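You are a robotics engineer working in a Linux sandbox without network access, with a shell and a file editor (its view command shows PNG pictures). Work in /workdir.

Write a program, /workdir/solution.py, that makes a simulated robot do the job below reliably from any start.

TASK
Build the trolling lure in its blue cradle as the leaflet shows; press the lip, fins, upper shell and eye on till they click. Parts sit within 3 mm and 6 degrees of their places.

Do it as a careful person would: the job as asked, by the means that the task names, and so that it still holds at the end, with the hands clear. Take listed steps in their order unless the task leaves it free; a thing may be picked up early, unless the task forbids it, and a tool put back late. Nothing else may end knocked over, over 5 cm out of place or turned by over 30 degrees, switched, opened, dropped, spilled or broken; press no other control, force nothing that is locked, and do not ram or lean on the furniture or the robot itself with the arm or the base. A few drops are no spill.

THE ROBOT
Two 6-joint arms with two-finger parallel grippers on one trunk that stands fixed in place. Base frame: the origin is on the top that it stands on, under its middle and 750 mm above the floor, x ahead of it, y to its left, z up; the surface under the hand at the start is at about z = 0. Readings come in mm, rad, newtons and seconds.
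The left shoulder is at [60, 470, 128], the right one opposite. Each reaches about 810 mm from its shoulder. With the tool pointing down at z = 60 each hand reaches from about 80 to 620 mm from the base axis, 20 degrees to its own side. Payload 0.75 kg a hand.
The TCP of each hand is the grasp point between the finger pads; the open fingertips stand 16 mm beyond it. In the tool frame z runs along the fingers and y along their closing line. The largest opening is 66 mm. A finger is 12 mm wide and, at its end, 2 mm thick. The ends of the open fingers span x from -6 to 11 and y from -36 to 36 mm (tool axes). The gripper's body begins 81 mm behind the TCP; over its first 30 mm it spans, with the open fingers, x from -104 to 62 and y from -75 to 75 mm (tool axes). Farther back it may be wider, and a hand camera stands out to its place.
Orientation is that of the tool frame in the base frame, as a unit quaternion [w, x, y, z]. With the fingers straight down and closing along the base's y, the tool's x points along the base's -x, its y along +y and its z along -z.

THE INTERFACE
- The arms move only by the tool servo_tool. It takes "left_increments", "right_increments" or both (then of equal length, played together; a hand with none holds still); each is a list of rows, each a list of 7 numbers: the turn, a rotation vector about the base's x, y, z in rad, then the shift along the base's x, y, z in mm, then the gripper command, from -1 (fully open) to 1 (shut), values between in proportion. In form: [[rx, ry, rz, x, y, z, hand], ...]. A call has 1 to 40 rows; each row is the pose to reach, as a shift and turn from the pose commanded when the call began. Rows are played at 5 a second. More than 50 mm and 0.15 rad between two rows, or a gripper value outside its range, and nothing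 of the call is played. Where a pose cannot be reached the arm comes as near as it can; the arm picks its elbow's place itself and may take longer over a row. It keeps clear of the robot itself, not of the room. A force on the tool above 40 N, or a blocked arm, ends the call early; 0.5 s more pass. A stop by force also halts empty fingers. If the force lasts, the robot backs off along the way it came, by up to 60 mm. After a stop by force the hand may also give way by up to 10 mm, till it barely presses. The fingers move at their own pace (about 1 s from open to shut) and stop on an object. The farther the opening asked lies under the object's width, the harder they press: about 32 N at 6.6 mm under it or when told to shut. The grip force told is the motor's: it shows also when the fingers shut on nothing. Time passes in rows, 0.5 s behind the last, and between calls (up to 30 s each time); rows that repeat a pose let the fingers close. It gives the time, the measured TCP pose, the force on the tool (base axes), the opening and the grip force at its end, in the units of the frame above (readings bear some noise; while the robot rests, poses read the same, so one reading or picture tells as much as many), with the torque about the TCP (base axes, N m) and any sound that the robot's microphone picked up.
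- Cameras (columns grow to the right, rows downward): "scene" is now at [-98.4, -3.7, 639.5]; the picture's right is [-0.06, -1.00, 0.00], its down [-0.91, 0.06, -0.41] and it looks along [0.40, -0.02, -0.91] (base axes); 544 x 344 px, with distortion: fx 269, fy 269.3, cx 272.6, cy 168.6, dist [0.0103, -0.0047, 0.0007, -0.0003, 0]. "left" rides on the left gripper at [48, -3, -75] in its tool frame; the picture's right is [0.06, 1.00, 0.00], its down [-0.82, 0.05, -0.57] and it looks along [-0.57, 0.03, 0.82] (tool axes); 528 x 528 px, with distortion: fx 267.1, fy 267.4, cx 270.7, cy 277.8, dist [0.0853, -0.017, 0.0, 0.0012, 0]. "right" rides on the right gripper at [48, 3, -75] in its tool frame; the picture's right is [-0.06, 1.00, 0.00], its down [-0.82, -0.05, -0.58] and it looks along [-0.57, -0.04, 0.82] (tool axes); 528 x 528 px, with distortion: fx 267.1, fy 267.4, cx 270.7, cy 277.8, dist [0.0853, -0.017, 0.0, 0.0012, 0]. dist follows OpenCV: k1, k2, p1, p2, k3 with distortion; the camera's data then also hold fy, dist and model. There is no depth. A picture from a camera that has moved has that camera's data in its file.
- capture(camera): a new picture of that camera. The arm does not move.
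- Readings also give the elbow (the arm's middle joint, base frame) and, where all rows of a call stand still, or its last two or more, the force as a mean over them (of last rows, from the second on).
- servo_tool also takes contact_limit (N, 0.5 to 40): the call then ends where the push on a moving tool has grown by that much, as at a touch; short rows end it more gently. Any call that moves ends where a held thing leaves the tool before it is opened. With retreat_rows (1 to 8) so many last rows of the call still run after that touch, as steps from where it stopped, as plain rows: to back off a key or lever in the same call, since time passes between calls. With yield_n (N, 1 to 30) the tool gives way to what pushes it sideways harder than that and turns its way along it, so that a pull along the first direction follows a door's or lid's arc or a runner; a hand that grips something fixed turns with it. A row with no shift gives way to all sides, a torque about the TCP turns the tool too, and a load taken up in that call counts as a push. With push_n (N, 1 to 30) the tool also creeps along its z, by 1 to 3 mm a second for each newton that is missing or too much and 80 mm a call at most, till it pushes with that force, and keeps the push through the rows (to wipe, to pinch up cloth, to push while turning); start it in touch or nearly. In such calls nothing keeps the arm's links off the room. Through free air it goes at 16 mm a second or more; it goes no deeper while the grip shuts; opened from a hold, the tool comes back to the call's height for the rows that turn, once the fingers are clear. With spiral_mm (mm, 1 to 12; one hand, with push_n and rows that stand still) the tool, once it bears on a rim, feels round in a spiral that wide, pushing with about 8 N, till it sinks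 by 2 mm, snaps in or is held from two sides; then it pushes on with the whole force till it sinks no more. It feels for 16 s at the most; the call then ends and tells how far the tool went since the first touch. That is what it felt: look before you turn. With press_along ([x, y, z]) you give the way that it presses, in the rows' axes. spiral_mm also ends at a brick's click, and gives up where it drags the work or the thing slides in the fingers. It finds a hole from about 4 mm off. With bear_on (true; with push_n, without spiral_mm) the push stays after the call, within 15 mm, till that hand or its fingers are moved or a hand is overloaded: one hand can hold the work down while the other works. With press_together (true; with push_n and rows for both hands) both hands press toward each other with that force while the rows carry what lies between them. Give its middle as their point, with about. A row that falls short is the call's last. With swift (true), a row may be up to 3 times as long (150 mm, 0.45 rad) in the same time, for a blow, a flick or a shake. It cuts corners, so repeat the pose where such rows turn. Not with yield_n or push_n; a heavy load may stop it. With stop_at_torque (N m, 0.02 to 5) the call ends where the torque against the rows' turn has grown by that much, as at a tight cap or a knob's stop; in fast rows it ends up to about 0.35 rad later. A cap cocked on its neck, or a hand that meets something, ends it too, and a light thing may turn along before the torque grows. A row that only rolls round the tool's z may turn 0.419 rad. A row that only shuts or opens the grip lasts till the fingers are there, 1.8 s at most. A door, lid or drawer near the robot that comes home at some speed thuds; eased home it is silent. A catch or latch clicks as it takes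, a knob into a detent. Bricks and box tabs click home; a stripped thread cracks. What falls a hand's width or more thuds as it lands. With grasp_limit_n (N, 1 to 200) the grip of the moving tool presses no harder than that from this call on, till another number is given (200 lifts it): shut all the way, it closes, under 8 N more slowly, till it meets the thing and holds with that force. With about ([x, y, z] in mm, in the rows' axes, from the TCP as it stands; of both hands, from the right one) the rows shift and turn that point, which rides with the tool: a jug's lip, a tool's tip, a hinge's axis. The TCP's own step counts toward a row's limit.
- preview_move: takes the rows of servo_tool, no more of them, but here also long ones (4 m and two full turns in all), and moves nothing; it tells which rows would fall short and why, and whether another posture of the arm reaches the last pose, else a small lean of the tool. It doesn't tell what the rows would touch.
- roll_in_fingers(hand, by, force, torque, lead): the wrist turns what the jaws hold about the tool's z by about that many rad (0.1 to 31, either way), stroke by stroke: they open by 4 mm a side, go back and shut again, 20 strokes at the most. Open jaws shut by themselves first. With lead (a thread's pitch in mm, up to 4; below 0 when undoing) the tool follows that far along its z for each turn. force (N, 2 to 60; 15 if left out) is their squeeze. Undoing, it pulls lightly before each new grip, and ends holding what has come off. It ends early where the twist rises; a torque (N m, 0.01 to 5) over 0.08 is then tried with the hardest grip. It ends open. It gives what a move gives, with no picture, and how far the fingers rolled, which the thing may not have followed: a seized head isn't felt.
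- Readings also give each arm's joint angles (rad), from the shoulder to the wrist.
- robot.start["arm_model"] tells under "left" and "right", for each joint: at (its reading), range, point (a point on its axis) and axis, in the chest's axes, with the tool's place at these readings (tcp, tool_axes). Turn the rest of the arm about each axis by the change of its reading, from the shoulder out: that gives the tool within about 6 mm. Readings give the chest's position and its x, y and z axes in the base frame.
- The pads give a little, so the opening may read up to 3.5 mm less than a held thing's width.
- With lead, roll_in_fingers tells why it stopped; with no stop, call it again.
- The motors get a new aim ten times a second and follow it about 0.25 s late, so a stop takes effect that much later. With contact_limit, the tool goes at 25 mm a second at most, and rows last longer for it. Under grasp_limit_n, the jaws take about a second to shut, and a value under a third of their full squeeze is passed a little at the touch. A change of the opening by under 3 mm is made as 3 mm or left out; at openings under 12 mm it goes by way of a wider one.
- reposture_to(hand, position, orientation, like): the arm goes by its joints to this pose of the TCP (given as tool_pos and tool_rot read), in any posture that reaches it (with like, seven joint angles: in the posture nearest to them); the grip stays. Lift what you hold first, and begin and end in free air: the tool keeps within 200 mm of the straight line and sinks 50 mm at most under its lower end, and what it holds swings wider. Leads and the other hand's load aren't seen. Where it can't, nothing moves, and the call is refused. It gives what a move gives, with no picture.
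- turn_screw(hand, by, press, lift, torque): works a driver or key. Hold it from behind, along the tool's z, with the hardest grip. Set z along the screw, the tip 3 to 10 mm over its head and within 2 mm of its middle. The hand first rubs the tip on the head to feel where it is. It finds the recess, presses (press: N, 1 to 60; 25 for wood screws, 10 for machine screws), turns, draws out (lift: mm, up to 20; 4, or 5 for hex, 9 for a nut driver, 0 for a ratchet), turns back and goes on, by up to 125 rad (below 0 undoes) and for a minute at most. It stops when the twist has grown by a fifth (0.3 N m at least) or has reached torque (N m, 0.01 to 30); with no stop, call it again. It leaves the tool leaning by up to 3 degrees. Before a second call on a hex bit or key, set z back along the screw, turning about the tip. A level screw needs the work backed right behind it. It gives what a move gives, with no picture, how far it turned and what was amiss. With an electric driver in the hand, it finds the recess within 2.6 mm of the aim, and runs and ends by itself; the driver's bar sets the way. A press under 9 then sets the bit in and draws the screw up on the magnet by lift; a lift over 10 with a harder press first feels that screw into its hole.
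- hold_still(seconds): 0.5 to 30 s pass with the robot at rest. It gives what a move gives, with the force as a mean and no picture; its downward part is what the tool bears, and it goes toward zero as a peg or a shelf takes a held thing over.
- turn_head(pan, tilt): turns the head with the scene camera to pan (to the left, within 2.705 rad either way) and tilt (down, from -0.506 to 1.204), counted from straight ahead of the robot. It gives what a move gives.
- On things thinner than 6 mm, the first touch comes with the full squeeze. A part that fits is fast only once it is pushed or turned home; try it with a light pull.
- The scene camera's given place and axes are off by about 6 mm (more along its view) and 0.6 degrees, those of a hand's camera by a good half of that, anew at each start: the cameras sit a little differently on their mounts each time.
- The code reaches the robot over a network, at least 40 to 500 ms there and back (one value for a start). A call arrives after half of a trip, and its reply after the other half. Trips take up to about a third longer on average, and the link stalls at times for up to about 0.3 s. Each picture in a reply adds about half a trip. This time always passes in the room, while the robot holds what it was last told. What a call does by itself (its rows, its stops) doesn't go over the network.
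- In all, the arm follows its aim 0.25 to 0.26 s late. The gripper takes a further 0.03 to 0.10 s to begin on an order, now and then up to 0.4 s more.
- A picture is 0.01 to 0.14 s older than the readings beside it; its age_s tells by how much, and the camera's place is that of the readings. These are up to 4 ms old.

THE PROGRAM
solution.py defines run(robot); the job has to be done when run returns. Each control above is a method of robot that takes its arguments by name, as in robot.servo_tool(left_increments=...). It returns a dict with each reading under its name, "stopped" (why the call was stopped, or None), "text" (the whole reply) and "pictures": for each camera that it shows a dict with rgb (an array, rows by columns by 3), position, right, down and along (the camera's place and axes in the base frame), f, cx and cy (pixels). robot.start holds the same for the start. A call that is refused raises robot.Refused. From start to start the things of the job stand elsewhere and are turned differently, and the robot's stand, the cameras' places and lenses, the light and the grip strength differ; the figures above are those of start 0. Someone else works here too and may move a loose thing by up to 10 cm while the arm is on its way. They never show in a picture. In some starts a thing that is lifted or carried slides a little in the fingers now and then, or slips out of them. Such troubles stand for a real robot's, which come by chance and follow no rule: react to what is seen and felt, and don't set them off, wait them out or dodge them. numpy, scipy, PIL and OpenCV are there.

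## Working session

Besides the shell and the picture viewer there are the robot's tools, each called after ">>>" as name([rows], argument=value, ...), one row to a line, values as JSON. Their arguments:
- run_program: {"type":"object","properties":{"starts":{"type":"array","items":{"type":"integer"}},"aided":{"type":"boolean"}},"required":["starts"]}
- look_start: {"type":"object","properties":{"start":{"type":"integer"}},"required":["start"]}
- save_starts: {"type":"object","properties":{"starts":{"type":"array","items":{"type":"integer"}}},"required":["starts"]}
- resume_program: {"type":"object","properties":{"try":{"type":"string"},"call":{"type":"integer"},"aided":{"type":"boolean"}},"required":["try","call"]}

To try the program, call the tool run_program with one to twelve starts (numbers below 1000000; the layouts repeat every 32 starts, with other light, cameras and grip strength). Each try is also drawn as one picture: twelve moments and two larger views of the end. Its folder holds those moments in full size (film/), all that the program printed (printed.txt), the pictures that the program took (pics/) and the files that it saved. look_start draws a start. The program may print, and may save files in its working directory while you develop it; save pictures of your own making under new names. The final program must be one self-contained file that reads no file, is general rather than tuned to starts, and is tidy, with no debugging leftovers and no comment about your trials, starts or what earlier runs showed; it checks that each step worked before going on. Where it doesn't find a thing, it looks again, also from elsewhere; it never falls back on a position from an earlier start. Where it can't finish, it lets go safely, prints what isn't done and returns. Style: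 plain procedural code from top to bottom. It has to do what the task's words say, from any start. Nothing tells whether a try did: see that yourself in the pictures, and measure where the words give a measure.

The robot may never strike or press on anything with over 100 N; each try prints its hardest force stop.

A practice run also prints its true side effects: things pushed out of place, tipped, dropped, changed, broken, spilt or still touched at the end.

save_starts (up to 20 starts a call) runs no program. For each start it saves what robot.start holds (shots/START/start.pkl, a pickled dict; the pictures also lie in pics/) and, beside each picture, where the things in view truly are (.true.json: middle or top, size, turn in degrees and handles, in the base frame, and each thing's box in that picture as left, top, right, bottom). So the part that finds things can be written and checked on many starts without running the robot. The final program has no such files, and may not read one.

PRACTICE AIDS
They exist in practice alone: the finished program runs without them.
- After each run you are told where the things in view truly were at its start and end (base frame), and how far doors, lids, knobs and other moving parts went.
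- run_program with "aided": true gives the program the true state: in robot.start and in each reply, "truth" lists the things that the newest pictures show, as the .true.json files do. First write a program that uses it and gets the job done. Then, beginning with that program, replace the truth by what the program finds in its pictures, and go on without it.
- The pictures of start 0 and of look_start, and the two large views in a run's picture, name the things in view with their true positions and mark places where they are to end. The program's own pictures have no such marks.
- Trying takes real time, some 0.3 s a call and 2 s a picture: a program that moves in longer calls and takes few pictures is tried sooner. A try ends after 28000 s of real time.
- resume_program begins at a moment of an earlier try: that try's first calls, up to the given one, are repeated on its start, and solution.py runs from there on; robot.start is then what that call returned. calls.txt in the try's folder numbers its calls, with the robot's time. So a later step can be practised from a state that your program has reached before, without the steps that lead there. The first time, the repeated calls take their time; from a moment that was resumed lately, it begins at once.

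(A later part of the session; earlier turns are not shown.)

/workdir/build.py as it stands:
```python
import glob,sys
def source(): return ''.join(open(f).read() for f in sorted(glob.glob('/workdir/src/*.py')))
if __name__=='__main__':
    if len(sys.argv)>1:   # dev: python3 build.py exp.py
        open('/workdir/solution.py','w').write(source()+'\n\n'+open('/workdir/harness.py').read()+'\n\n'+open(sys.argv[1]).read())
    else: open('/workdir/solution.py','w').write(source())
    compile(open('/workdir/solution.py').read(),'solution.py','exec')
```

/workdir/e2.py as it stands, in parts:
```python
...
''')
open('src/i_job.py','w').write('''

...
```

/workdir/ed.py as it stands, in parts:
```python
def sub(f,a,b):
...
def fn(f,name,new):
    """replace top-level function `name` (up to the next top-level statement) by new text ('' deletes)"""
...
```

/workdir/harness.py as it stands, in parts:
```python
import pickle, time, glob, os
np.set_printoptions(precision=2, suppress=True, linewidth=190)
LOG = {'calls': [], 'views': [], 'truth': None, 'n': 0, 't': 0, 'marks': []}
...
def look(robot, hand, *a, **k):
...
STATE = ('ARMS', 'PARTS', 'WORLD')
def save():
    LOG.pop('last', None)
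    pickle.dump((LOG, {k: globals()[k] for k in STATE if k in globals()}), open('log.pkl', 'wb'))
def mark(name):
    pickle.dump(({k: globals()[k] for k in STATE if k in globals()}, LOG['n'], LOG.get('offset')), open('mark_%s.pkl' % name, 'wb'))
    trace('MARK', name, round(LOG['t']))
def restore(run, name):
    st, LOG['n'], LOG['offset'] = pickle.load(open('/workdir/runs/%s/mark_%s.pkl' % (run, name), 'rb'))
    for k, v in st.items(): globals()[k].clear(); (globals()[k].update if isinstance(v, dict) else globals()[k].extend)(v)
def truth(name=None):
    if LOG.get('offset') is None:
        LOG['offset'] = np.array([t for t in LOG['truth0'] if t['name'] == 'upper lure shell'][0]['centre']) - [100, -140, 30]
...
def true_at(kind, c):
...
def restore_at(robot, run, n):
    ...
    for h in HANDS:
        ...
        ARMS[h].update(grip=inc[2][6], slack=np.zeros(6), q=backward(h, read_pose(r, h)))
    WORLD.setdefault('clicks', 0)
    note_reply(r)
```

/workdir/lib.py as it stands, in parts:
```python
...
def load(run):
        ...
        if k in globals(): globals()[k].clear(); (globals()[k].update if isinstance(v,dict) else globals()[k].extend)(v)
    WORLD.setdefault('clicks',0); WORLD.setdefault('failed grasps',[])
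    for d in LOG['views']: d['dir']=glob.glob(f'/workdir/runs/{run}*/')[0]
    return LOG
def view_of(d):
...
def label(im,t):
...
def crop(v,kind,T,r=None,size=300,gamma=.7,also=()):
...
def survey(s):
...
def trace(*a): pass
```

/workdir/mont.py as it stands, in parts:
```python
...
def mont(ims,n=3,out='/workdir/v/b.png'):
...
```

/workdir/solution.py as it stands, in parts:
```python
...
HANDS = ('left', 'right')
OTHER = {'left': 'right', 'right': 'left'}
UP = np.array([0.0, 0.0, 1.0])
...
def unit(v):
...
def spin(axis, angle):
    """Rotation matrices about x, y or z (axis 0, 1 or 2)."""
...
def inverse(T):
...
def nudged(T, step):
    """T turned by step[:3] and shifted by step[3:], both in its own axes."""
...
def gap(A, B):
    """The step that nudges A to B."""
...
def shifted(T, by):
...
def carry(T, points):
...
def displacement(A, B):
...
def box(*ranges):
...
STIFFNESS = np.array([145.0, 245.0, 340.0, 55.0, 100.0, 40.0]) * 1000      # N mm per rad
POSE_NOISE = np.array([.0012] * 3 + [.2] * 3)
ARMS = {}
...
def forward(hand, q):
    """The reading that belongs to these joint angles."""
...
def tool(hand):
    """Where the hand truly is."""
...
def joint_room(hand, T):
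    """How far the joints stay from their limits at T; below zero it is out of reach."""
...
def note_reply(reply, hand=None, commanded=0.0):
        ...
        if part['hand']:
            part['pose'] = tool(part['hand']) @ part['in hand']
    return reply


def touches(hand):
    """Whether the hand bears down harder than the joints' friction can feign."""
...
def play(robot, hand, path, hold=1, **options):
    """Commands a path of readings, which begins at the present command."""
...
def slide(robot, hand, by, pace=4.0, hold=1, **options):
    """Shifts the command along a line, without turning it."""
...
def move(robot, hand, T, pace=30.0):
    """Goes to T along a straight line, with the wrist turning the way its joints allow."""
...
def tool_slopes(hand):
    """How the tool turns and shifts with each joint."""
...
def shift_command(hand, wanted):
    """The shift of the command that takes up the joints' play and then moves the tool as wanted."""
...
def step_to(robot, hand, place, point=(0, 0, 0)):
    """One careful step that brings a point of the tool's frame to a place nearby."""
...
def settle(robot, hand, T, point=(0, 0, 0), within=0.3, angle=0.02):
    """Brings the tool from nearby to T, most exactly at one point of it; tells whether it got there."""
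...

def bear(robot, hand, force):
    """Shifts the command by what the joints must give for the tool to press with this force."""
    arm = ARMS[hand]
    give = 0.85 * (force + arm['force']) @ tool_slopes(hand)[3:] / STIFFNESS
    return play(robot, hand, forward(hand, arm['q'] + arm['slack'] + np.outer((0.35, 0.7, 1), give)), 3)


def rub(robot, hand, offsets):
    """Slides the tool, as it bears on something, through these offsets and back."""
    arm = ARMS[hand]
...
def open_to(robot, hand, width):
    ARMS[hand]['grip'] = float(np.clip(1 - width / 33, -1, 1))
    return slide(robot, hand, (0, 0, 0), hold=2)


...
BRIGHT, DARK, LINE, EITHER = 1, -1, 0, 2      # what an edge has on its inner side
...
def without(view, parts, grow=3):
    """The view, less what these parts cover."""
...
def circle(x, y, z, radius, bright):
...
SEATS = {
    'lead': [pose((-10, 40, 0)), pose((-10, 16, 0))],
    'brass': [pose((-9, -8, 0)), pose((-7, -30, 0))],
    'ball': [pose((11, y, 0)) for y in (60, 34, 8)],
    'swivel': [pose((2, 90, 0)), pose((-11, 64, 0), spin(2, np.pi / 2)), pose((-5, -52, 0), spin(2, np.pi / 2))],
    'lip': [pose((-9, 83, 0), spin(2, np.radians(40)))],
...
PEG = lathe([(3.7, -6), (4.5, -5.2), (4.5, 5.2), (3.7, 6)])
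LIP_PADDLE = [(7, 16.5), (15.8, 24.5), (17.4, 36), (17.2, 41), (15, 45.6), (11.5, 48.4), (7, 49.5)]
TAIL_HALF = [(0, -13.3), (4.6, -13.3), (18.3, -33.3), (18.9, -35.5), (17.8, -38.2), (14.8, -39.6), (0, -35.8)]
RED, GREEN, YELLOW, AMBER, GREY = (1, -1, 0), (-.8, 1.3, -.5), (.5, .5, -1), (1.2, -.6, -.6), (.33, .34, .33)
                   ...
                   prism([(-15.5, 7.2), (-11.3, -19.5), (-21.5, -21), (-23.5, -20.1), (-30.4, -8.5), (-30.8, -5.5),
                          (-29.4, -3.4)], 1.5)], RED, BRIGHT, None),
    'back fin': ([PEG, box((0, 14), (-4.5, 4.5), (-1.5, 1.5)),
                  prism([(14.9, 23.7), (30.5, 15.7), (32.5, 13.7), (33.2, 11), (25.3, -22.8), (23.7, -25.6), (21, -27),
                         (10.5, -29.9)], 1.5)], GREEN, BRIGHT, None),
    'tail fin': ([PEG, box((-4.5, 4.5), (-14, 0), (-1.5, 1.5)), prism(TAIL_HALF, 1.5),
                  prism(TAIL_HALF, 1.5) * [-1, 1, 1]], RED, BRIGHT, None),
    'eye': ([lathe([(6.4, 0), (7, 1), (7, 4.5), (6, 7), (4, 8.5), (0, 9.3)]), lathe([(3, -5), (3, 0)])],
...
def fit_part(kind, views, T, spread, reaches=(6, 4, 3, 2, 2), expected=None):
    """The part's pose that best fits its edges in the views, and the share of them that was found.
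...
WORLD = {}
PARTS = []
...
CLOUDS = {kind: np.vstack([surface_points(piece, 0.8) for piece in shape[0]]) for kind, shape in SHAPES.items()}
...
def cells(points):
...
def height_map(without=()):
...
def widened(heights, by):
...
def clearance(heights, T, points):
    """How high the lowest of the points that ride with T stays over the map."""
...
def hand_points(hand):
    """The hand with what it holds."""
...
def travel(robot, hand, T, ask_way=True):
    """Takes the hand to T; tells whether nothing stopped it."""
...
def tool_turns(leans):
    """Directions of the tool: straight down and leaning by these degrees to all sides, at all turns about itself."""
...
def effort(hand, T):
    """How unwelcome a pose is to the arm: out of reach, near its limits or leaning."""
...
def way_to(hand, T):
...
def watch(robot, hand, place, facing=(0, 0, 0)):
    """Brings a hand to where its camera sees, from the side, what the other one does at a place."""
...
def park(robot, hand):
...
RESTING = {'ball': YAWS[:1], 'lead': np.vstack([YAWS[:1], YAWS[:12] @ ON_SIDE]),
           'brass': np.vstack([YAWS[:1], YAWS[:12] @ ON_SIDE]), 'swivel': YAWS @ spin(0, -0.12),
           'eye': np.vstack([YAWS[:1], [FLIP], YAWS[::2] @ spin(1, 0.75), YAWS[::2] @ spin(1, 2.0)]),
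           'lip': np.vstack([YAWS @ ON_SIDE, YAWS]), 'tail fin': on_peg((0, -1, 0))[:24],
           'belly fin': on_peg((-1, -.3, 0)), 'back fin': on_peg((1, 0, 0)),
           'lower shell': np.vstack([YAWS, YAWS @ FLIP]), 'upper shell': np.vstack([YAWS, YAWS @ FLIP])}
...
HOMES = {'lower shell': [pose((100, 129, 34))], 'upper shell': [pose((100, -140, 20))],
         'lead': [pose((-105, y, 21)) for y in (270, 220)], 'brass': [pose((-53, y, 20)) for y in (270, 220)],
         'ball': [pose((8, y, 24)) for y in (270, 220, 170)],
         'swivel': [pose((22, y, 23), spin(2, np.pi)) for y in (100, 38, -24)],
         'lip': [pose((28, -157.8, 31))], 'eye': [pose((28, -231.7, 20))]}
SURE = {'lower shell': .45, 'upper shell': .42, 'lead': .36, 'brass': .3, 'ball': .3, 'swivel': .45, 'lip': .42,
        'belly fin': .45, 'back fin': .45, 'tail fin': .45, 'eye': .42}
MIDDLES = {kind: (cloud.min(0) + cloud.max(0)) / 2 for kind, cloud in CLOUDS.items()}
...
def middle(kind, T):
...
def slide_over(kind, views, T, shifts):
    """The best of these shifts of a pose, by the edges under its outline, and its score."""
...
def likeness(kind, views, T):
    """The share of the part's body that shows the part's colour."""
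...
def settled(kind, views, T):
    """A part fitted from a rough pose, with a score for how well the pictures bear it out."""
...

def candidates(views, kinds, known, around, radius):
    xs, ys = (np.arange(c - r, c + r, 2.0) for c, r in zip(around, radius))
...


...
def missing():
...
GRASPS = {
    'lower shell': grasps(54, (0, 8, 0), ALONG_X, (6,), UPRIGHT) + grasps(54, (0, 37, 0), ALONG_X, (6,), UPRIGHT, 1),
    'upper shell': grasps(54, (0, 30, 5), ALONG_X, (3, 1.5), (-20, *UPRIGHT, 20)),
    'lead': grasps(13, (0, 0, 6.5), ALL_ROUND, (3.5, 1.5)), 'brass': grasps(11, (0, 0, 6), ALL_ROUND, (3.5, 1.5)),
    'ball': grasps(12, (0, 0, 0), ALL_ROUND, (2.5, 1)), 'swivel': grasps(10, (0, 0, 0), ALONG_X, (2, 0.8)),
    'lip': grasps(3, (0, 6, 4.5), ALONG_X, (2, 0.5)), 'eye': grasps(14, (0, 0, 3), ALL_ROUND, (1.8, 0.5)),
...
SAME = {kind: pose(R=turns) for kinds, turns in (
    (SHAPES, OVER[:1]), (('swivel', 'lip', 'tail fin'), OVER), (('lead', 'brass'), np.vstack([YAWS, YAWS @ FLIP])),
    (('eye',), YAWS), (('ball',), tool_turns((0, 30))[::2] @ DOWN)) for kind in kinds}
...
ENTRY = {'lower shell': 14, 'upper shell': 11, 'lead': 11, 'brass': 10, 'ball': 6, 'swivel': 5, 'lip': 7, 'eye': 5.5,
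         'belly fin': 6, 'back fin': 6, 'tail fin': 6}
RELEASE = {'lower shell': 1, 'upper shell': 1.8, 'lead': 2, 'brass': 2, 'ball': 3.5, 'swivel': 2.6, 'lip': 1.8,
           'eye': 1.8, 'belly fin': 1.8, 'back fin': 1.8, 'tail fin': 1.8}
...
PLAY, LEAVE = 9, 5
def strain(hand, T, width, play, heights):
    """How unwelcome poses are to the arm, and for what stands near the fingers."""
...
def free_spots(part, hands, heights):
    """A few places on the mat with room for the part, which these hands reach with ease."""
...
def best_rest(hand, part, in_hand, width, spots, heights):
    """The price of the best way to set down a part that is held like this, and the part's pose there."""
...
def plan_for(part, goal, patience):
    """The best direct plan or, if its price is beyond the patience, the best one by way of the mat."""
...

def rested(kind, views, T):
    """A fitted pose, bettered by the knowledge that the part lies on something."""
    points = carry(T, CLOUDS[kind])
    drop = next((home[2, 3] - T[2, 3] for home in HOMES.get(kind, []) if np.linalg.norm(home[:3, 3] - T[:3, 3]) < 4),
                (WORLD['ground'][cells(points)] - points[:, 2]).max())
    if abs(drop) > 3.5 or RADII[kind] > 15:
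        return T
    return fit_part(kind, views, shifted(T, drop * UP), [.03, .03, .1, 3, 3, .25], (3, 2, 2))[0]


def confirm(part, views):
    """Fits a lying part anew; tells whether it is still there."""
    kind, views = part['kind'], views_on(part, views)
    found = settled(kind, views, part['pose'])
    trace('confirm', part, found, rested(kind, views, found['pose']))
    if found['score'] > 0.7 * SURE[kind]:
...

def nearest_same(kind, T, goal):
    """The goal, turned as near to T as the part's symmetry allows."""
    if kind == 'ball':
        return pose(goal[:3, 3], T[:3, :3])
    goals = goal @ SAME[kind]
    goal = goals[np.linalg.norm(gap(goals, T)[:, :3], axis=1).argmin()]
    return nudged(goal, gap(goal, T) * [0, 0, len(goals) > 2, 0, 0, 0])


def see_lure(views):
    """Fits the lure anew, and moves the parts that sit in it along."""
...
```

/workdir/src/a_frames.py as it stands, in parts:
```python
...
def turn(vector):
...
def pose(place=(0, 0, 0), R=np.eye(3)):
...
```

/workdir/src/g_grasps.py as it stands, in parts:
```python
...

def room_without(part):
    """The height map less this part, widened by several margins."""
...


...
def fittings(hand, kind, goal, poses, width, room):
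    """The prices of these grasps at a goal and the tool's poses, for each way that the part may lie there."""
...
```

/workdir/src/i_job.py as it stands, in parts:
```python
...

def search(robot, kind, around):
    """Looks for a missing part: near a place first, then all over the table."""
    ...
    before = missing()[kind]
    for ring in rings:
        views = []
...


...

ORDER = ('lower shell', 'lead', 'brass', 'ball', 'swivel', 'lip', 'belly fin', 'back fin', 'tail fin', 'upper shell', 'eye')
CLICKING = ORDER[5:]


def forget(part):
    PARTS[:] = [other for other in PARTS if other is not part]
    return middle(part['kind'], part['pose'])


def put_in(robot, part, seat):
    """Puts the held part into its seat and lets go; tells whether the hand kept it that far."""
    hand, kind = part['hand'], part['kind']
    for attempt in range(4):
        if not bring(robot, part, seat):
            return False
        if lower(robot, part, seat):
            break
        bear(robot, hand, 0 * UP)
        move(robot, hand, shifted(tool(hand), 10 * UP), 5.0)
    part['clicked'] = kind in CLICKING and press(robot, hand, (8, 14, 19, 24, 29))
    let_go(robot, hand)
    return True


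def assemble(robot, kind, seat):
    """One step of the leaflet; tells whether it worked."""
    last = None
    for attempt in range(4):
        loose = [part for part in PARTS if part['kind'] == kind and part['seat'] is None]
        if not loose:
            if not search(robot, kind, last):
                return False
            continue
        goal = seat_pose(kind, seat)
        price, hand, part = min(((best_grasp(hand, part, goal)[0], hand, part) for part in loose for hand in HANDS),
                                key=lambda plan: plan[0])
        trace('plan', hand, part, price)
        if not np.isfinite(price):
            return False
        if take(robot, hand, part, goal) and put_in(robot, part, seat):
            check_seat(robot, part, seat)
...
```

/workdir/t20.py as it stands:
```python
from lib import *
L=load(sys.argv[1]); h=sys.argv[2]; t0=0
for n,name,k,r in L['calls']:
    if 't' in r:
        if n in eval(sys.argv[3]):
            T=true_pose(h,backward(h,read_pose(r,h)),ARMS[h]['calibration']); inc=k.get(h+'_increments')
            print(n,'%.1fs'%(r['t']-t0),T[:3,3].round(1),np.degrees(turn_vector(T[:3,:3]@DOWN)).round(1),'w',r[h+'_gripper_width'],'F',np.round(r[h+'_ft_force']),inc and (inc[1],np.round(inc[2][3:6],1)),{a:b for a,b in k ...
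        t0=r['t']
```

```bash
cd /workdir; awk '/===== back fin/,/===== tail/' runs/021_start38/trace.txt | cut -c1-170 | head -20; python3 sm.py 021 'fin|upper' | cut -c1-200 | sed 's/seat.*T/T/' | awk '{print substr($0,1,150)}' | head -42
```

```text
263 ===== back fin 0
263 plan right back fin@[ -12.7 -329.6 5.8] s0.63 1.56
269 confirm back fin@[ -12.7 -329.6 5.8] s0.63 back fin@[ -12.5 -330.2 4.9] s0.66 [ -8. -317.2 9.9] r[ 20.3 9.2 -96.1]
283 at right [0.8 0.2 0. ] r[ 1.1 -1.1 0.2] lean 5 1.37
285 lifted 0.00
289 search back fin 2 {'lip': 1}
289 plan right back fin@[ -12. -329.5 5.1] s0.74 1.41
295 confirm back fin@[ -12. -329.5 5.1] s0.74 back fin@[ -11.9 -329.3 5.3] s0.62 [ -6.7 -316.4 9.9] r[ 19.9 7.1 -99.3]
306 at right [0. 0.4 0.2] r[-0.5 0.8 -0.2] lean 6 1.37
308 lifted 0.00
312 search back fin 2 {'lip': 1}
312 ===== tail fin 0
33 230 belly fin 0: R0.2 w7.6 mmm h1.4 p8/19 <snap> p14/22 p19/26 p24/38 <STOPF> p29/-1 T-91,-79,44,-91,0|-72,2,34,-90,0
33 285 back fin 0: R0.4 w7.8 mm h1.7 p8/20 p14/27 p19/31 <STOPF> p24/3 T-44,-26,45,-90,0|-72,1,34,-90,0
33 335 tail fin 0: R0.2 w7.6 mmm h1.8 p8/15 p14/18 <snap> p19/20 p24/26 p29/35 T-72,-112,44,-89,0|-72,1,34,-90,0
33 383 upper shell 0: R0.7 w52.6 mm h1.5 p8/17 p14/18 <snap,snap> p19/25 p24/31 <STOPF> p29/1 T-72,1,54,-90,0|-72,1,34,-90,0
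34 300 belly fin 0: R0.3 w7.6 mm h7.3 mmmm h2.2 p8/13 p14/21 p19/28 p24/34 p29/38 T-92,-86,50,-91,4|-72,-4,37,-90,4
34 366 back fin 0: R0.2 w7.5 mm h1.5 p8/15 <snap> p14/20 p19/23 p24/29 p29/37 T-44,-31,45,-90,6|-73,-4,37,-90,6
34 405 tail fin 0: R0.3 w7.9 mmm h4.6 mmm h4.3 mm h4.5 mm h0.9 p8/12 p14/20 p19/22 p24/27 <STOPF> p29/4 T-72,-117,31,-89,64|-73,3,36,-90,1
34 529 upper shell 0: R0.2 w52.6 mmmm h0.3 p8/14 <snap> p14/19 p19/28 <snap> p24/32 <STOPF> p29/2 T-72,1,54,-90,0|-72,1,34,-90,0
35 163 belly fin 0: R0.7 w8.1 mmm h7.1 mm h7.6 mmmm h8.4 mm h8.5 p8/1 p14/15 p19/25 p24/34 <STOPF> p29/2 T-117,-95,23,-59,159|-70,-13,38,-90,12
35 281 back fin 0: R0.3 w7.8 m h8.4 mm h8.2 mm h7.9 mm h7.8 p8/3 p14/20 p19/23 p24/24 p29/34 T-23,-41,20,-75,37|-72,-9,38,-90,4
35 360 tail fin 0: R0.3 w7.3 mmmmm h3.2 p8/16 p14/20 p19/25 p24/30 p29/37 T-72,-121,53,-89,5|-73,-7,37,-90,5
35 429 upper shell 0: R0.4 w52.5 mmmmm h1.7 p8/16 p14/20 <snap> p19/21 p24/29 <STOPFsnap> p29/6 <pop> <snap> T-71,-8,57,-90,5|-73,-9,38,-90,5
36 174 belly fin 0: L3.4 S R3.3 w7.4 mm h1.4 p8/11 p14/24 p19/27 <snap> p24/34 <STOPFpop> p29/1 T-91,-80,45,-90,0|-72,2,34,-90,0
36 231 back fin 0: R0.8 w7.4 mmm h1.6 p8/13 p14/18 <snap> p19/23 p24/28 p29/29 T-44,-25,44,-90,0|-72,2,34,-90,0
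36 286 tail fin 0: R0.2 w7.4 mm h2.1 p8/16 <snap> p14/20 p19/22 p24/30 p29/40 T-72,-113,44,-90,0|-72,1,34,-90,0
36 329 upper shell 0: R0.2 w52.2 mmm h1.3 p8/17 <snap> p14/22 <snap,snap> p19/25 p24/30 <STOPF> p29/4 T-72,1,54,-90,0|-72,1,34,-90,0
37 226 belly fin 0: R0.1 w8.1 mm h1.6 p8/16 <snap> p14/18 p19/24 p24/30 p29/36 T-91,-79,44,-92,0|-72,2,34,-90,0
37 269 back fin 0: R0.6 w8.1 mm h0.7 p8/21 <snap> p14/29 p19/38 <STOPFpop> p24/4 <snap> T-45,-25,44,-89,0|-72,2,34,-90,0
37 314 tail fin 0: R0.5 w8.1 mm h1.1 p8/25 p14/35 <STOPF> p19/6 T-72,-112,45,-91,0|-72,2,34,-90,0
37 361 upper shell 0: R0.6 w52.5 mm h1.3 p8/16 <snap> p14/22 p19/28 p24/30 <STOPF> p29/-2 T-72,1,54,-90,0|-72,1,34,-90,0
38 207 belly fin 0: R0.2 w8.2 mmm h1.1 p8/16 p14/23 p19/28 p24/35 <STOPF> p29/8 T-91,-79,45,-91,0|-72,2,34,-90,0
38 263 back fin 0: R1.5 w0.0 S R1.4 w0.0 S
38 312 tail fin 0: R0.6 w7.6 mmm h4.2 mmm h3.6 mmm h4.0 mm h2.5 p8/18 <snap> p14/23 p19/26 <STOPF> p24/2 T-72,-112,44,-90,0|-72,2,34,-90,0
38 421 upper shell 0: R0.0 w52.5 mm h2.2 p8/14 <snap,snap> p14/22 p19/26 p24/34 <STOPF> p29/5 T-72,2,54,-90,0|-72,2,34,-90,0
41 193 belly fin 0: R0.2 w7.4 <STOPtheheldthingleftth> S S S S
41 318 back fin 0: R0.9 w8.0 mm h1.0 p8/18 <snap> p14/22 p19/28 p24/31 <STOPFpop> p29/2 T-44,-25,45,-90,0|-72,2,34,-90,0
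41 361 tail fin 0: R0.7 w7.8 mm h1.6 <snap> p8/22 p14/28 p19/38 <STOPF> p24/-0 T-72,-112,44,-90,0|-72,2,34,-90,0
41 399 upper shell 0: R0.6 w52.6 mm h2.2 p8/18 p14/21 <snap,snap> p19/26 p24/32 <STOPF> p29/-1 T-72,1,54,-90,0|-72,1,34,-90,0
43 207 belly fin 0: R1.0 w7.6 mmmmm h2.4 <snap> p8/20 p14/29 p19/34 <STOPF> p24/5 T-91,-82,49,-90,2|-72,-1,37,-90,2
43 284 back fin 0: R1.0 w7.9 mmm h2.3 p8/17 p14/25 p19/29 p24/33 <STOPF> p29/6 T-44,-30,48,-89,2|-72,-4,37,-90,2
43 337 tail fin 0: R0.8 w7.6 mm h1.5 <snap> p8/21 p14/26 p19/31 <STOPF> p24/5 T-72,-116,50,-90,2|-72,-3,37,-90,2
43 378 upper shell 0: R0.1 w52.1 mmmm h1.7 p8/16 <snap,snap> p14/21 p19/27 p24/33 <STOPF> p29/7 T-72,-4,56,-90,2|-72,-4,37,-90,2
46 186 belly fin 0: R0.8 w7.6 mmmmm h10.6 mmmmm h9.7 mmmmm h9.4 mmmmm h9.4 p8/2 p14/13 p19/28 p24/33 <STOPFsnap> p29/3 T-90,-83,49,-91,2|-71,-2,37,-90
46 448 back fin 0: R0.3 w8.1 mm h1.1 p8/24 p14/31 <STOPF> p19/2 T-44,-30,49,-90,2|-71,-4,37,-90,2
46 489 tail fin 0: R0.4 w7.6 mm h1.9 p8/19 p14/26 p19/30 p24/36 <STOPFsnap> p29/4 T-71,-115,50,-90,2|-71,-1,37,-90,2
46 532 upper shell 0: R0.2 w52.6 mm h6.1 p8/20 <snap,snap,snap> p14/22 p19/30 p24/37 <STOPF> p29/4 T-71,-4,56,-90,2|-71,-4,37,-90,2
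```

```bash
cd /workdir; cat > t34.py <<'E'
exec(open('lib.py').read())
L=load('021_start38'); ims=[]
for d in L['views']:
    if 266<=d['n']<=296:
        v=view_of(d); T=pose((-8,-317.2,9.9),turn(np.radians([20.3,9.2,-96.1])))
        ims.append(label(crop(v,'back fin',T,size=380),d['n']))
        tr=[(np.array(t['centre'])-L['offset'],t['yaw'],t['tilt']) for t in d['truth'] if t['name']=='back fin']
print(tr); mont(ims[:4],4)
E
python3 t34.py; python3 t20.py 021_start38 right "range(274,286)" | cut -c1-120
```

```text
[(array([ -12., -330.,    4.]), 170.0, 10)]
274 1.4s [  -9.7 -319.3   13. ] [  2.4  -5.5 -98.3] w 18.2 F [ 0. -1.  3.] (4, array([-0.3,  0.3, -5.2])) 
275 1.2s [  -9.3 -319.3   10.8] [  2.4  -5.5 -98.3] w 18.2 F [-0. -1.  3.] (3, array([ 1.1, -0.4, -3.1])) 
276 1.5s [  -8.4 -318.4   10.1] [  2.   -5.5 -98.5] w 18.2 F [-2. -3. -1.] (4, array([3.9, 4.4, 3.7])) 
277 1.2s [  -8.8 -317.7   12.4] [  1.4  -5.6 -98.4] w 18.2 F [-1. -1. -2.] (3, array([0.8, 1. , 3.8])) 
278 1.5s [  -9.2 -318.2   12.1] [  1.4  -5.6 -98.4] w 18.2 F [ 2.  2. -1.] (4, array([-2.8, -3.6, -2.1])) 
279 1.5s [  -7.8 -318.6   12.2] [  1.5  -5.5 -98.4] w 18.2 F [-2. -1. -1.] (4, array([4.3, 2.6, 0.6])) 
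280 1.2s [  -7.5 -318.5   12.7] [  1.5  -5.6 -98.4] w 18.2 F [-1. -0. -2.] (3, array([-1. ,  0.3,  1.6])) 
281 1.5s [  -7.6 -318.5   12.9] [  1.5  -5.6 -98.4] w 18.2 F [ 2.  2. -0.] (4, array([-3.8, -2.3, -2.4])) 
282 1.3s [  -9.5 -319.4   11.6] [  1.2  -5.4 -98.4] w 18.2 F [ 3.  2. -0.] (3, array([-0.7,  0.1, -0.7])) 
283 1.4s [  -7.9 -317.5   12.3] [  1.6  -5.6 -98.4] w 18.2 F [-2. -1. -1.] (4, array([4.1, 3.3, 0.6])) 
284 1.8s [  -6.9 -315.9   13.1] [  1.9  -5.6 -98.5] w 0.0 F [-2. -1.  2.] (4, array([0., 0., 0.])) {'grasp_limit_n': 200
285 2.3s [  -7.9 -316.2   35.3] [  2.   -5.6 -98.4] w 0.0 F [ 2. -1. -3.] (8, array([ 1.5,  1.6, 27. ])) 
```

View /workdir/v/b.png

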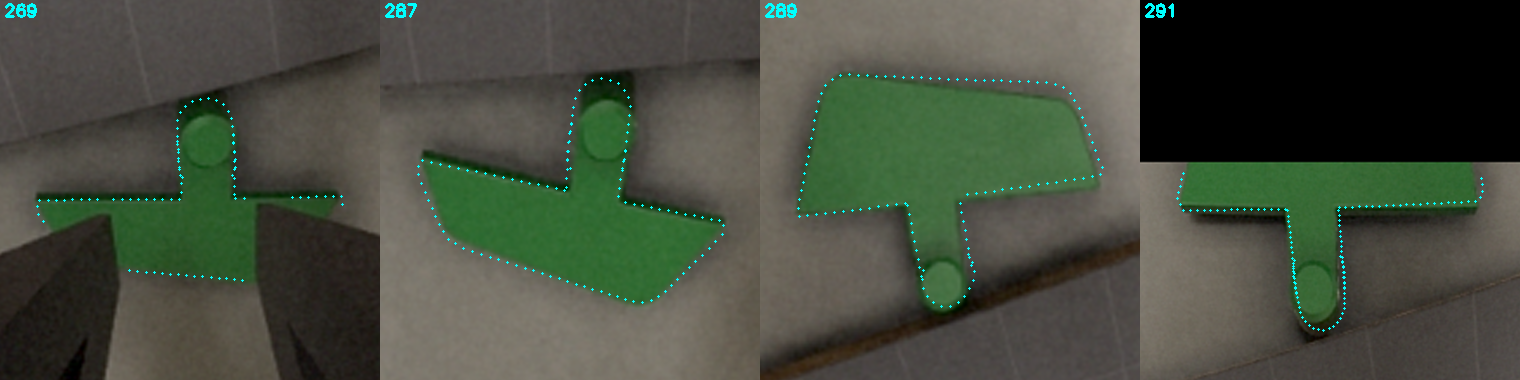

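```bash
cd /workdir; cat > src/h_handling.py <<'E'


# ---------------------------------------------------------------- taking a part

def lure():
    return next(part for part in PARTS if part['kind'] == 'lower shell')


def views_on(part, views):
    """The views, less what the other parts hide of this one."""
    shell, centre = lure(), middle(part['kind'], part['pose'])
    if part is shell:
        return [without(view, [other for other in PARTS if other is not shell], 5) for view in views]
    others = [other for other in PARTS if other is not part and not ('shell' in other['kind'] and other['seat'] == 0)]
    return [dict(without(view, [other for other in others if (middle(other['kind'], other['pose']) - centre)
                                @ unit(view['pose'][:3, 3] - centre) > 2]), face=shell['pose']) for view in views]


def backed(T, by):
    return T @ pose((0, 0, -by))


def approach(robot, hand, T):
    """Brings the fingers to T along their own direction."""
    settle(robot, hand, backed(T, 16), within=1.0)
    for back in (9, 4, 1):
        step_to(robot, hand, backed(T, back)[:3, 3])
    settle(robot, hand, T, within=0.5, angle=0.1)


def shut(robot, hand):
    ARMS[hand]['grip'] = 1.0
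    slide(robot, hand, (0, 0, 0), hold=3, grasp_limit_n=200)


def holds(hand, width):
    return max(width - 3.6, 0.6) < ARMS[hand]['width'] < width + 1.5


def confirm(part, views):
    """Fits a lying part anew; tells whether it is still there."""
    kind, views = part['kind'], views_on(part, views)
    found = settled(kind, views, part['pose'])
    trace('confirm', part, found)
    if found['score'] > 0.7 * SURE[kind]:
        part['pose'] = rested(kind, views, found['pose'])
    return found['score'] > 0.7 * SURE[kind]


def inspect(robot, part, plan):
    """Looks at a part from beside and above the planned grasp; tells whether it is still there."""
    hand, T = plan['hand'], plan['tool']
    aim_grip(hand, plan['width'] + PLAY + 3 * (plan['width'] > 40))
    sides = backed(T, 28) @ pose([(-45, 0, 0), (0, 45, 0), (0, -45, 0), (-25, 0, -30), (25, 0, -30), (0, 0, -40)])
    usable = (joint_room(hand, sides) > 0) & (clearance(widened(height_map(), 10), sides, hand_points(hand)) > 8)
    views = []
    for place in (sides[usable.argmax()], backed(T, 28)):
        travel(robot, hand, place)
        views.append(look(robot, hand))
    return confirm(part, views)


def take(robot, part, plan):
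    """Picks a part up; tells whether the hand has it."""
    hand, T = plan['hand'], plan['tool']
    aim_grip(hand, plan['width'] + PLAY + 3 * (plan['width'] > 40))
    if np.linalg.norm(gap(tool(hand), T)[:3]) > 0.2:
        travel(robot, hand, backed(T, 25))
    approach(robot, hand, T)
    trace('at', hand, T, plan['price'])
    in_hand = inverse(tool(hand)) @ part['pose']
    in_hand[1, 3] = (inverse(T) @ part['pose'])[1, 3]
    shut(robot, hand)
    part.update({'hand': hand, 'in hand': in_hand, 'width': plan['width'], 'seat': None})
    trace('shut', ARMS[hand]['width'])
    if holds(hand, plan['width']):
        move(robot, hand, shifted(tool(hand), 22 * UP), 6.0)
    trace('lifted', hand)
    if holds(hand, plan['width']):
        return True
    WORLD['failed grasps'].append(T)
    let_go(robot, hand)
    return False


def let_go(robot, hand):
    """Opens the fingers a little and draws them off."""
    for part in PARTS:
        if part['hand'] == hand:
            part['hand'] = None
    if touches(hand):
        bear(robot, hand, -2.5 * UP)
    open_to(robot, hand, ARMS[hand]['width'] + 1.5 + LEAVE)
    T = tool(hand)
    step_to(robot, hand, backed(T, 7)[:3, 3])
    move(robot, hand, backed(T, 26), 6.0)


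def put_down(robot, part, rest):
    """Sets the held part down on the mat."""
    hand, T = part['hand'], rest @ inverse(part['in hand'])
    travel(robot, hand, shifted(T, 22 * UP))
    if holds(hand, part['width']):
        settle(robot, hand, shifted(T, 8 * UP), within=2.0, angle=0.04)
        sink(robot, hand, T[2, 3] - 1.5, 4)
    let_go(robot, hand)


# ---------------------------------------------------------------- watching the lure and the held part

CRADLE = pose((-72, 1.9, 44.2))


def seat_pose(kind, seat):
    return CRADLE if kind == 'lower shell' else lure()['pose'] @ SEATS[kind][seat]


def place_lure(T):
    """Notes where the lure is, with all that sits in it."""
    lure()['pose'] = T
    for part in PARTS:
        if part['seat'] is not None and part is not lure():
            part['pose'] = seat_pose(part['kind'], part['seat'])


def refit(part, views, spread, others, shifts):
    """The part fitted from where it was, or from one of the other poses if that does clearly better; and its share."""
    kind, views, fits = part['kind'], views_on(part, views), []
    slid = sorted((slide_over(kind, views, T, shifts) for T in others), key=lambda tried: -tried[0])
    for start in [part['pose']] + [T for _, T in slid[:2]]:
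        T, share = fit_part(kind, views, start, spread, (6, 4, 3, 2, 2) if 'shell' in kind else (4, 3, 2, 2))
        far = np.linalg.norm(displacement(part['pose'], T).reshape(2, 3), axis=1) @ [0.4, 0.01]
        fits.append((share - 0.08 * bool(fits) - far * min(2 * fits[0][1] if fits else 1, 1), share, T))
    _, share, T = max(fits, key=lambda fit: fit[0])
    return T, share


def see_lure(views):
    """Fits the lure anew; tells whether it lies home in its cradle."""
    top = next((part for part in PARTS if part['kind'] == 'upper shell' and part['seat'] is not None), lure())
    tipped = CRADLE @ pose(R=spin(0, np.arange(-.2, .21, .05)))
    T, share = refit(top, views, [.02, .04 if top is lure() else .004, .01, 1.5, 1.5, 1.5], tipped,
                     box((0,), np.arange(-16, 17, 2), np.arange(0, 9, 2)))
    trace('lure', T, share)
    if share > 0.25:
        place_lure(T)
    off = np.abs(gap(CRADLE, lure()['pose']))
    return (off < [0.02, 0.075, 0.04, 2.5, 2.5, 2]).all()


def see_held(part, views):
    """Fits a held part anew, also where it has slid."""
    T = tool(part['hand'])
    axes = np.kron(np.eye(2), T[:3, :3])
    spread = axes @ np.diag(np.square([.05, .06, .05, 2, .6, 2])) @ axes.T
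    fitted, share = refit(part, views, spread, T @ pose(R=spin(1, np.arange(-.3, .31, .1))) @ part['in hand'],
                          box(np.arange(-6, 6.1), (0,), np.arange(-6, 6.1)) @ T[:3, :3].T)
    trace('held', inverse(T) @ fitted, part['in hand'], share)
    if share > 0.25:
        part['pose'], part['in hand'] = fitted, inverse(T) @ fitted


# ---------------------------------------------------------------- putting a part in its place

CLICKING = {'lip': (0, 4, 7), 'belly fin': (0, 0, 6), 'back fin': (0, 0, 6), 'tail fin': (0, 0, 6),
            'upper shell': (0, 5, 18.7), 'eye': (0, 0, 9.3)}      # and where a finger presses each
# The lip enters its slot with its inner corner first, and a little outside its place.
LIP_ENTRY = pose((0, 1.0, 0), spin(0, 0.05))


def aim_pose(part, seat, height):
    """The held part's pose at this height on its way into its seat."""
    goal = seat_pose(part['kind'], seat)
    entry = goal @ LIP_ENTRY if part['kind'] == 'lip' else goal
    return shifted(nearest_same(part['kind'], part['pose'], entry), height * goal[:3, 2])


def height_over(part, seat):
    return gap(seat_pose(part['kind'], seat), part['pose'])[5]


def bring(robot, part, seat):
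    """Carries the held part over its seat, with the other hand watching; tells whether it got there."""
    hand, kind, goal = part['hand'], part['kind'], seat_pose(part['kind'], seat)
    prices, T = fittings(hand, kind, goal, inverse(part['in hand'])[None], part['width'], room_without(part))
    best = (np.minimum(prices, 50 + effort(hand, T)) + 0.1 * way_to(hand, T)).argmin()
    travel(robot, hand, shifted(T[best, 0], (ENTRY[kind] + 13) * UP))
    if holds(hand, part['width']):
        watch(robot, OTHER[hand], middle(kind, goal) + 10 * UP, goal[:3, 0] * (kind == 'lip'))
    return holds(hand, part['width'])


def line_up(robot, part, seat):
    """Lines the held part up just over its seat, by both cameras; tells whether it is still in the hand."""
    hand, kind = part['hand'], part['kind']
    angle = 0.008 if 'shell' in kind else 0.02 if kind == 'lip' else 0.03
    for attempt in range(5):
        views = [look(robot, side) for side in HANDS]
        if kind != 'lower shell':
            see_lure(views)
        see_held(part, views)
        aim, point = aim_pose(part, seat, ENTRY[kind] + 2.5), part['in hand'][:3, 3]
        T, miss = aim @ inverse(part['in hand']), displacement(part['pose'], aim)
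        trace('miss', miss)
        if np.hypot(*miss[3:5]) < 0.6 and abs(miss[5]) < 1.5 and np.linalg.norm(miss[:3]) < 1.5 * angle:
            break
        if np.linalg.norm(miss[:3]) > angle * (1.5 if attempt else 1) and joint_room(hand, T) > -0.1:
            settle(robot, hand, shifted(T, 9 * UP), point, 9, angle)
        if part['pose'][2, 3] > aim[2, 3] + 7:
            step_to(robot, hand, aim[:3, 3] + 3 * UP, point)
        settle(robot, hand, T, point, 0.35, 4)
        if not holds(hand, part['width']):
            break
    return holds(hand, part['width'])


def lower(robot, part, seat):
    """Lowers the held part into its seat, feeling for it if it lands on the rim; tells whether it went in."""
    hand, kind, point = part['hand'], part['kind'], part['in hand'][:3, 3]
    for height in (ENTRY[kind] + 0.3, ENTRY[kind] - 2):
        step_to(robot, hand, aim_pose(part, seat, height)[:3, 3], point)
    bottom = tool(hand)[2, 3] - height_over(part, seat) + RELEASE[kind]
    inside = max(ENTRY[kind] - 2.8, RELEASE[kind] + 1)
    sink(robot, hand, bottom)
    trace('low', gap(seat_pose(kind, seat), part['pose'])[3:], ARMS[hand]['force'])
    if height_over(part, seat) > inside and kind != 'lower shell':
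        feel(robot, hand)
        sink(robot, hand, bottom)
        trace('felt', gap(seat_pose(kind, seat), part['pose'])[3:], ARMS[hand]['force'])
    return height_over(part, seat) < inside


def rock(robot, hand):
    """Pushes the held lure down and toward each of the cradle's stops, so that it drops between them."""
    for force in ((0, 0, -8), (0, 17, -8), (0, -17, -8), (0, 5, -8)):
        bear(robot, hand, np.array(force, float))
        trace('rock', tool(hand)[:3, 3], ARMS[hand]['force'])


def press(robot, hand, clicks, most):
    """Presses down harder and harder, till more than so many clicks have been heard."""
    for force in range(12, most + 1, 3):
        if WORLD['clicks'] > clicks or ARMS[hand]['force'][2] < force - 1 and bear(robot, hand, -force * UP)['stopped']:
            break
        trace('press', force, tool(hand)[:3, 3], ARMS[hand]['force'].round())


def poke(robot, hand, part, clicks):
    """Presses a part that sits in its seat with the ends of the shut fingers, till it clicks."""
    T = pose(carry(part['pose'], np.array([CLICKING[part['kind']]]))[0] + 3 * UP, tool_turns((0, 10, 20)))
    across = np.abs(T[:, :3, 0] @ part['pose'][:3, 1]) * (part['kind'] == 'lip')
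    T = T[(np.minimum(strain(hand, T, 2, 0, room_without(part)), 50 + effort(hand, T)) + 0.3 * way_to(hand, T)
           + 6 * across).argmin()]
    ARMS[hand]['grip'] = 1.0
    travel(robot, hand, backed(T, 22))
    approach(robot, hand, T)
    sink(robot, hand, T[2, 3] - 5)
    trace('poke', tool(hand)[:3, 3] - T[:3, 3] + 3 * UP, ARMS[hand]['force'])
    press(robot, hand, clicks, 30)
    bear(robot, hand, 0 * UP)
    move(robot, hand, backed(T, 24), 6.0)


def put_in(robot, part, seat):
    """Puts the held part into its seat, presses it home and lets go; tells whether it went in."""
    hand, kind, clicks = part['hand'], part['kind'], WORLD['clicks']
    for _ in range(4):
        if not (bring(robot, part, seat) and line_up(robot, part, seat)):
            break
        if lower(robot, part, seat) or WORLD['clicks'] > clicks:
            if kind == 'lower shell':
                rock(robot, hand)
            if kind == 'lip' and WORLD['clicks'] == clicks:
                inward = seat_pose(kind, seat) @ pose((0, -0.7, height_over(part, seat)))
                step_to(robot, hand, inward[:3, 3], part['in hand'][:3, 3])
            if kind in CLICKING:
                press(robot, hand, clicks, 24)
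            let_go(robot, hand)
            part['seat'], part['pose'] = seat, seat_pose(kind, seat)
            return True
        bear(robot, hand, 0 * UP)
        move(robot, hand, shifted(tool(hand), 10 * UP), 5.0)
    if holds(hand, part['width']):
        room = room_without(part)
        put_down(robot, part, best_rest(hand, part, part['in hand'], part['width'], free_spots(part, [hand], room[0]), room)[1])
    part['hand'] = None
    return False


def reseat(robot):
    """Takes the lure by its sides, where it rides on one of the cradle's stops, and rocks it in."""
    T = lure()['pose'] @ np.array([row[0] for row in GRASPS['lower shell']])
    _, hand, best = min((price, hand, best) for hand in HANDS
                        for best, price in enumerate(effort(hand, T) + 0.1 * way_to(hand, T) + 0.02 * T[:, 1, 3]))
    aim_grip(hand, 66)
    travel(robot, hand, backed(T[best], 35))
    approach(robot, hand, T[best])
    goal = CRADLE @ inverse(lure()['pose']) @ tool(hand)
    shut(robot, hand)
    if holds(hand, 54):
        if np.linalg.norm(gap(CRADLE, lure()['pose'])[3:5]) > 2:
            settle(robot, hand, shifted(goal, 8 * UP), within=0.6)
        sink(robot, hand, goal[2, 3])
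        rock(robot, hand)
        place_lure(CRADLE)
    let_go(robot, hand)
    watch(robot, OTHER[hand], CRADLE[:3, 3])


def lure_is_home(robot):
    """Looks whether the lure lies home in its cradle, and puts that right; gives the last views, or None."""
    for _ in range(4):
        views = [look(robot, hand) for hand in HANDS]
        if see_lure(views):
            return views
        trace('reseat')
        reseat(robot)
    return None


def sits(part, views):
    """Whether the views show a part in its seat."""
    kind = part['kind']
    T, share = fit_part(kind, views_on(part, views), part['pose'], [.1] * 3 + [2, 2, 4])
    trace('seat', displacement(part['pose'], T), share, likeness(kind, views_on(part, views), part['pose']))
    return True
E
python3 - <<'E'
from ed import *
fn('b','bear','''
def bear(robot, hand, force):
    """Shifts the command by what the joints must give for the tool to press with this force."""
    arm = ARMS[hand]
    lacking = force + arm['force']
    lacking[:2] *= max(1 - SIDE_FRICTION / (np.linalg.norm(lacking[:2]) + 1e-6), 0)
    give = 0.85 * lacking @ tool_slopes(hand)[3:] / STIFFNESS
    return play(robot, hand, forward(hand, arm['q'] + arm['slack'] + np.outer((0.35, 0.7, 1), give)), 3)
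''')
fn('b','rub','''
def sink(robot, hand, bottom, force=7):
    """Goes straight down to a height, unless the tool comes to bear on something with this force."""
    for _ in range(10):
        left = tool(hand)[2, 3] - bottom
        if left < 0.6 or ARMS[hand]['force'][2] > force:
            break
        slide(robot, hand, shift_command(hand, -np.clip(left, 1.2, 2.5) * UP), hold=2)


def feel(robot, hand):
    """Feels round for a hole with what the hand holds."""
    arm = ARMS[hand]
    note_reply(robot.servo_tool(**{hand + '_increments': [[0, 0, 0, 0, 0, 0, arm['grip']]] * 3},
                                push_n=5, spiral_mm=3, press_along=[0, 0, -1]))
    arm['slack'] = -arm['force'] @ tool_slopes(hand)[3:] / STIFFNESS
    bear(robot, hand, -3 * UP)


def aim_grip(hand, width):
    """Sets the opening that the hand's next move takes on."""
    ARMS[hand]['grip'] = float(np.clip(1 - width / 33, -1, 1))
''')
sub('b',"    ARMS[hand]['grip'] = float(np.clip(1 - width / 33, -1, 1))\n    return slide(robot, hand, (0, 0, 0), hold=2)","    aim_grip(hand, width)\n    slide(robot, hand, (0, 0, 0), hold=2)")
sub('b',"POSE_NOISE = ","SIDE_FRICTION = 6.0      # N that the joints' friction may feign sideways\nPOSE_NOISE = ")
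sub('b',"""            part['pose'] = tool(part['hand']) @ part['in hand']
""","""            part['pose'] = tool(part['hand']) @ part['in hand']
    heard = reply.get('heard') or ''
    WORLD['clicks'] += heard.count('snap') + heard.count('click')
""")
sub('g',"def room_without(part):",'''def nearest_same(kind, T, goal):
    """The goal, turned as near to T as the part's symmetry allows."""
    if kind == 'ball':
        return pose(goal[:3, 3], T[:3, :3])
    goals = goal @ SAME[kind]
    goal = goals[np.linalg.norm(gap(goals, T)[:, :3], axis=1).argmin()]
    return nudged(goal, gap(goal, T) * [0, 0, len(goals) > 2, 0, 0, 0])


def room_without(part):''')
sub('f',"def candidates(views",'''def rested(kind, views, T):
    """A fitted pose, or, if the pictures bear that out about as well, the like one at rest on the ground or in a holder."""
    homes = [home for home in HOMES.get(kind, []) if np.linalg.norm(home[:3, 3] - T[:3, 3]) < 4]
    ups = np.array([homes[0][2, :3], -homes[0][2, :3]]) if homes else RESTING[kind][:, 2]
    level = turn(np.cross(T[:3, :3] @ ups[(ups @ T[2, :3]).argmax()], UP)) @ T[:3, :3]
    level = pose(middle(kind, T) - level @ MIDDLES[kind], level)
    points = carry(level, CLOUDS[kind])
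    ground = np.min([WORLD['ground'][cells(points + by)] for by in box((-1.5, 1.5), (-1.5, 1.5), 0)], axis=0)
    drop = homes[0][2, 3] - level[2, 3] if homes else (ground - points[:, 2]).max()
    level, share = fit_part(kind, views, shifted(level, drop * UP), [.01, .01, .1, 3, 3, .2], (5, 3, 2, 2))
    trace('rested', displacement(T, level), share, fit_part(kind, views, T, POSE_NOISE, (2,))[1])
    return level if abs(drop) < 5 and share > 0.8 * fit_part(kind, views, T, POSE_NOISE, (2,))[1] else T


def candidates(views''')
sub('d',"(-29.4, -3.4)], 1.5)], RED, BRIGHT, None)","(-29.4, -3.4)], 1.5)], RED, BRIGHT, PEG_TOP)")
sub('d',"(10.5, -29.9)], 1.5)], GREEN, BRIGHT, None)","(10.5, -29.9)], 1.5)], GREEN, BRIGHT, PEG_TOP)")
sub('d',"[-1, 1, 1]], RED, BRIGHT, None)","[-1, 1, 1]], RED, BRIGHT, PEG_TOP)")
sub('d',"LIP_PADDLE = ","PEG_TOP = circle(0, 0, 5.5, 4.2, EITHER)\nLIP_PADDLE = ")
s=open('src/i_job.py').read(); a=s.index("ORDER = ")
s=s[:a]+'''ORDER = ('lower shell', 'lead', 'brass', 'ball', 'swivel', 'lip', 'belly fin', 'back fin', 'tail fin', 'upper shell', 'eye')


def forget(part):
    """Takes a part off the list of those whose place is known; gives where it last was."""
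    PARTS[:] = [other for other in PARTS if other is not part]
    return middle(part['kind'], part['pose'])


def finish(robot, hand, part, clicks):
    """Checks a part that was let go in its seat, and presses it home if it is still to click; tells whether it is done."""
    for attempt in range(3):
        views = lure_is_home(robot)
        if views is None or part is not lure() and not sits(part, views):
            return False
        if part['kind'] not in CLICKING or WORLD['clicks'] > clicks:
            return True
        if attempt < 2:
            poke(robot, hand, part, clicks)
    trace('unclicked')
    return True


def assemble(robot, kind, seat):
    """One step of the leaflet; tells whether it worked."""
    last, patience = None, 9
    for _ in range(8):
        if not any(part['kind'] == kind and part['seat'] is None for part in PARTS) and not search(robot, kind, last):
            return False
        goal = seat_pose(kind, seat)
        plan, part = min(((plan_for(part, goal, patience), part) for part in PARTS
                          if part['kind'] == kind and part['seat'] is None), key=lambda pair: pair[0]['price'])
        trace('plan', plan['hand'], part, plan['rest'] is not None, plan['price'])
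        if np.isfinite(plan['price']) and inspect(robot, part, plan):
            plan, clicks = plan_for(part, goal, patience, [plan['hand']]), WORLD['clicks']
            if not np.isfinite(plan['price']):
                continue
            if take(robot, part, plan):
                if plan['rest'] is not None:
                    put_down(robot, part, plan['rest'])
                    patience += 6
                elif put_in(robot, part, seat) and finish(robot, plan['hand'], part, clicks):
                    return True
        last = forget(part)
        search(robot, kind, last, 2)
    return False
'''
s=s.replace("def search(robot, kind, around):","def search(robot, kind, around, rounds=4):").replace("for ring in rings:","for ring in rings[:rounds]:")
open('src/i_job.py','w').write(s)
E
cat > exp.py <<'E'
def report(kind, seat):
    part = [p for p in PARTS if p['kind'] == kind and p['seat'] == seat]
    if not part: return
    t, s = true_at(kind, middle(kind, part[0]['pose'])), true_at('lower shell', np.zeros(3))
    trace('TRUE', t and (t['centre'].round(1), t['yaw'], t['tilt']), s and (s['centre'].round(1), s['yaw'], s['tilt']))
def experiment(robot):
    LOG['tag'] = 'survey'
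    survey(robot); mark('cal'); print('missing', missing())
    for kind in ORDER:
        for seat in range(len(SEATS.get(kind, [0]))):
            LOG['tag'] = (kind, seat); trace('=====', kind, seat); mark('%s%d' % (kind, seat))
            ok = assemble(robot, kind, seat); report(kind, seat)
            if not ok: print(kind, 'FAILED', end='; ')
            save()
            if not ok and kind == 'lower shell': return
    for h in HANDS: park(robot, h)
E
python3 - <<'E'
s=open('/workdir/harness.py').read()
s=s.replace("pickle.dump(({k: globals()[k] for k in STATE if k in globals()}, LOG['n']","pickle.dump((slim(), LOG['n']").replace("pickle.dump((LOG, {k: globals()[k] for k in STATE if k in globals()})","pickle.dump((LOG, slim())")
s=s.replace("def save():","def slim(): return dict(ARMS=ARMS, PARTS=PARTS, WORLD={k: (v.astype(np.float16) if k in ('ground', 'walls') else v) for k, v in WORLD.items()})\ndef fat():\n    for k in ('ground', 'walls'): WORLD[k] = WORLD[k].astype(np.float32)\ndef save():")
s=s.replace("def truth(name=None):","    fat()\ndef truth(name=None):").replace("    WORLD.setdefault('clicks', 0)\n","    fat()\n")
s=s.replace("open('mark_%s.pkl' % name, 'wb'))","gzip.open('mark_%s.pkl' % name, 'wb', 1))").replace("pickle.load(open('/workdir/runs/%s/mark_%s.pkl' % (run, name), 'rb'))","pickle.load(gzip.open('/workdir/runs/%s/mark_%s.pkl' % (run, name), 'rb'))").replace("import pickle,","import gzip, pickle,")
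open('/workdir/harness.py','w').write(s)
s=open('/workdir/lib.py').read()
s=s.replace("    WORLD.setdefault('clicks',0);","    WORLD.update({k:WORLD[k].astype(np.float32) for k in ('ground','walls') if k in WORLD}); WORLD.setdefault('clicks',0);")
open('/workdir/lib.py','w').write(s)
E
python3 build.py exp.py; python3 -m pyflakes solution.py 2>&1 | head; df -h /workdir | tail -1; du -sh runs; free -m | head -2
```

```text
python3.13: No module named pyflakes
/dev/vda        252G  4.3G   77G   6% /
2.7G	runs
               total        used        free      shared  buff/cache   available
Mem:            3984         280        3778          13          99        3704
```

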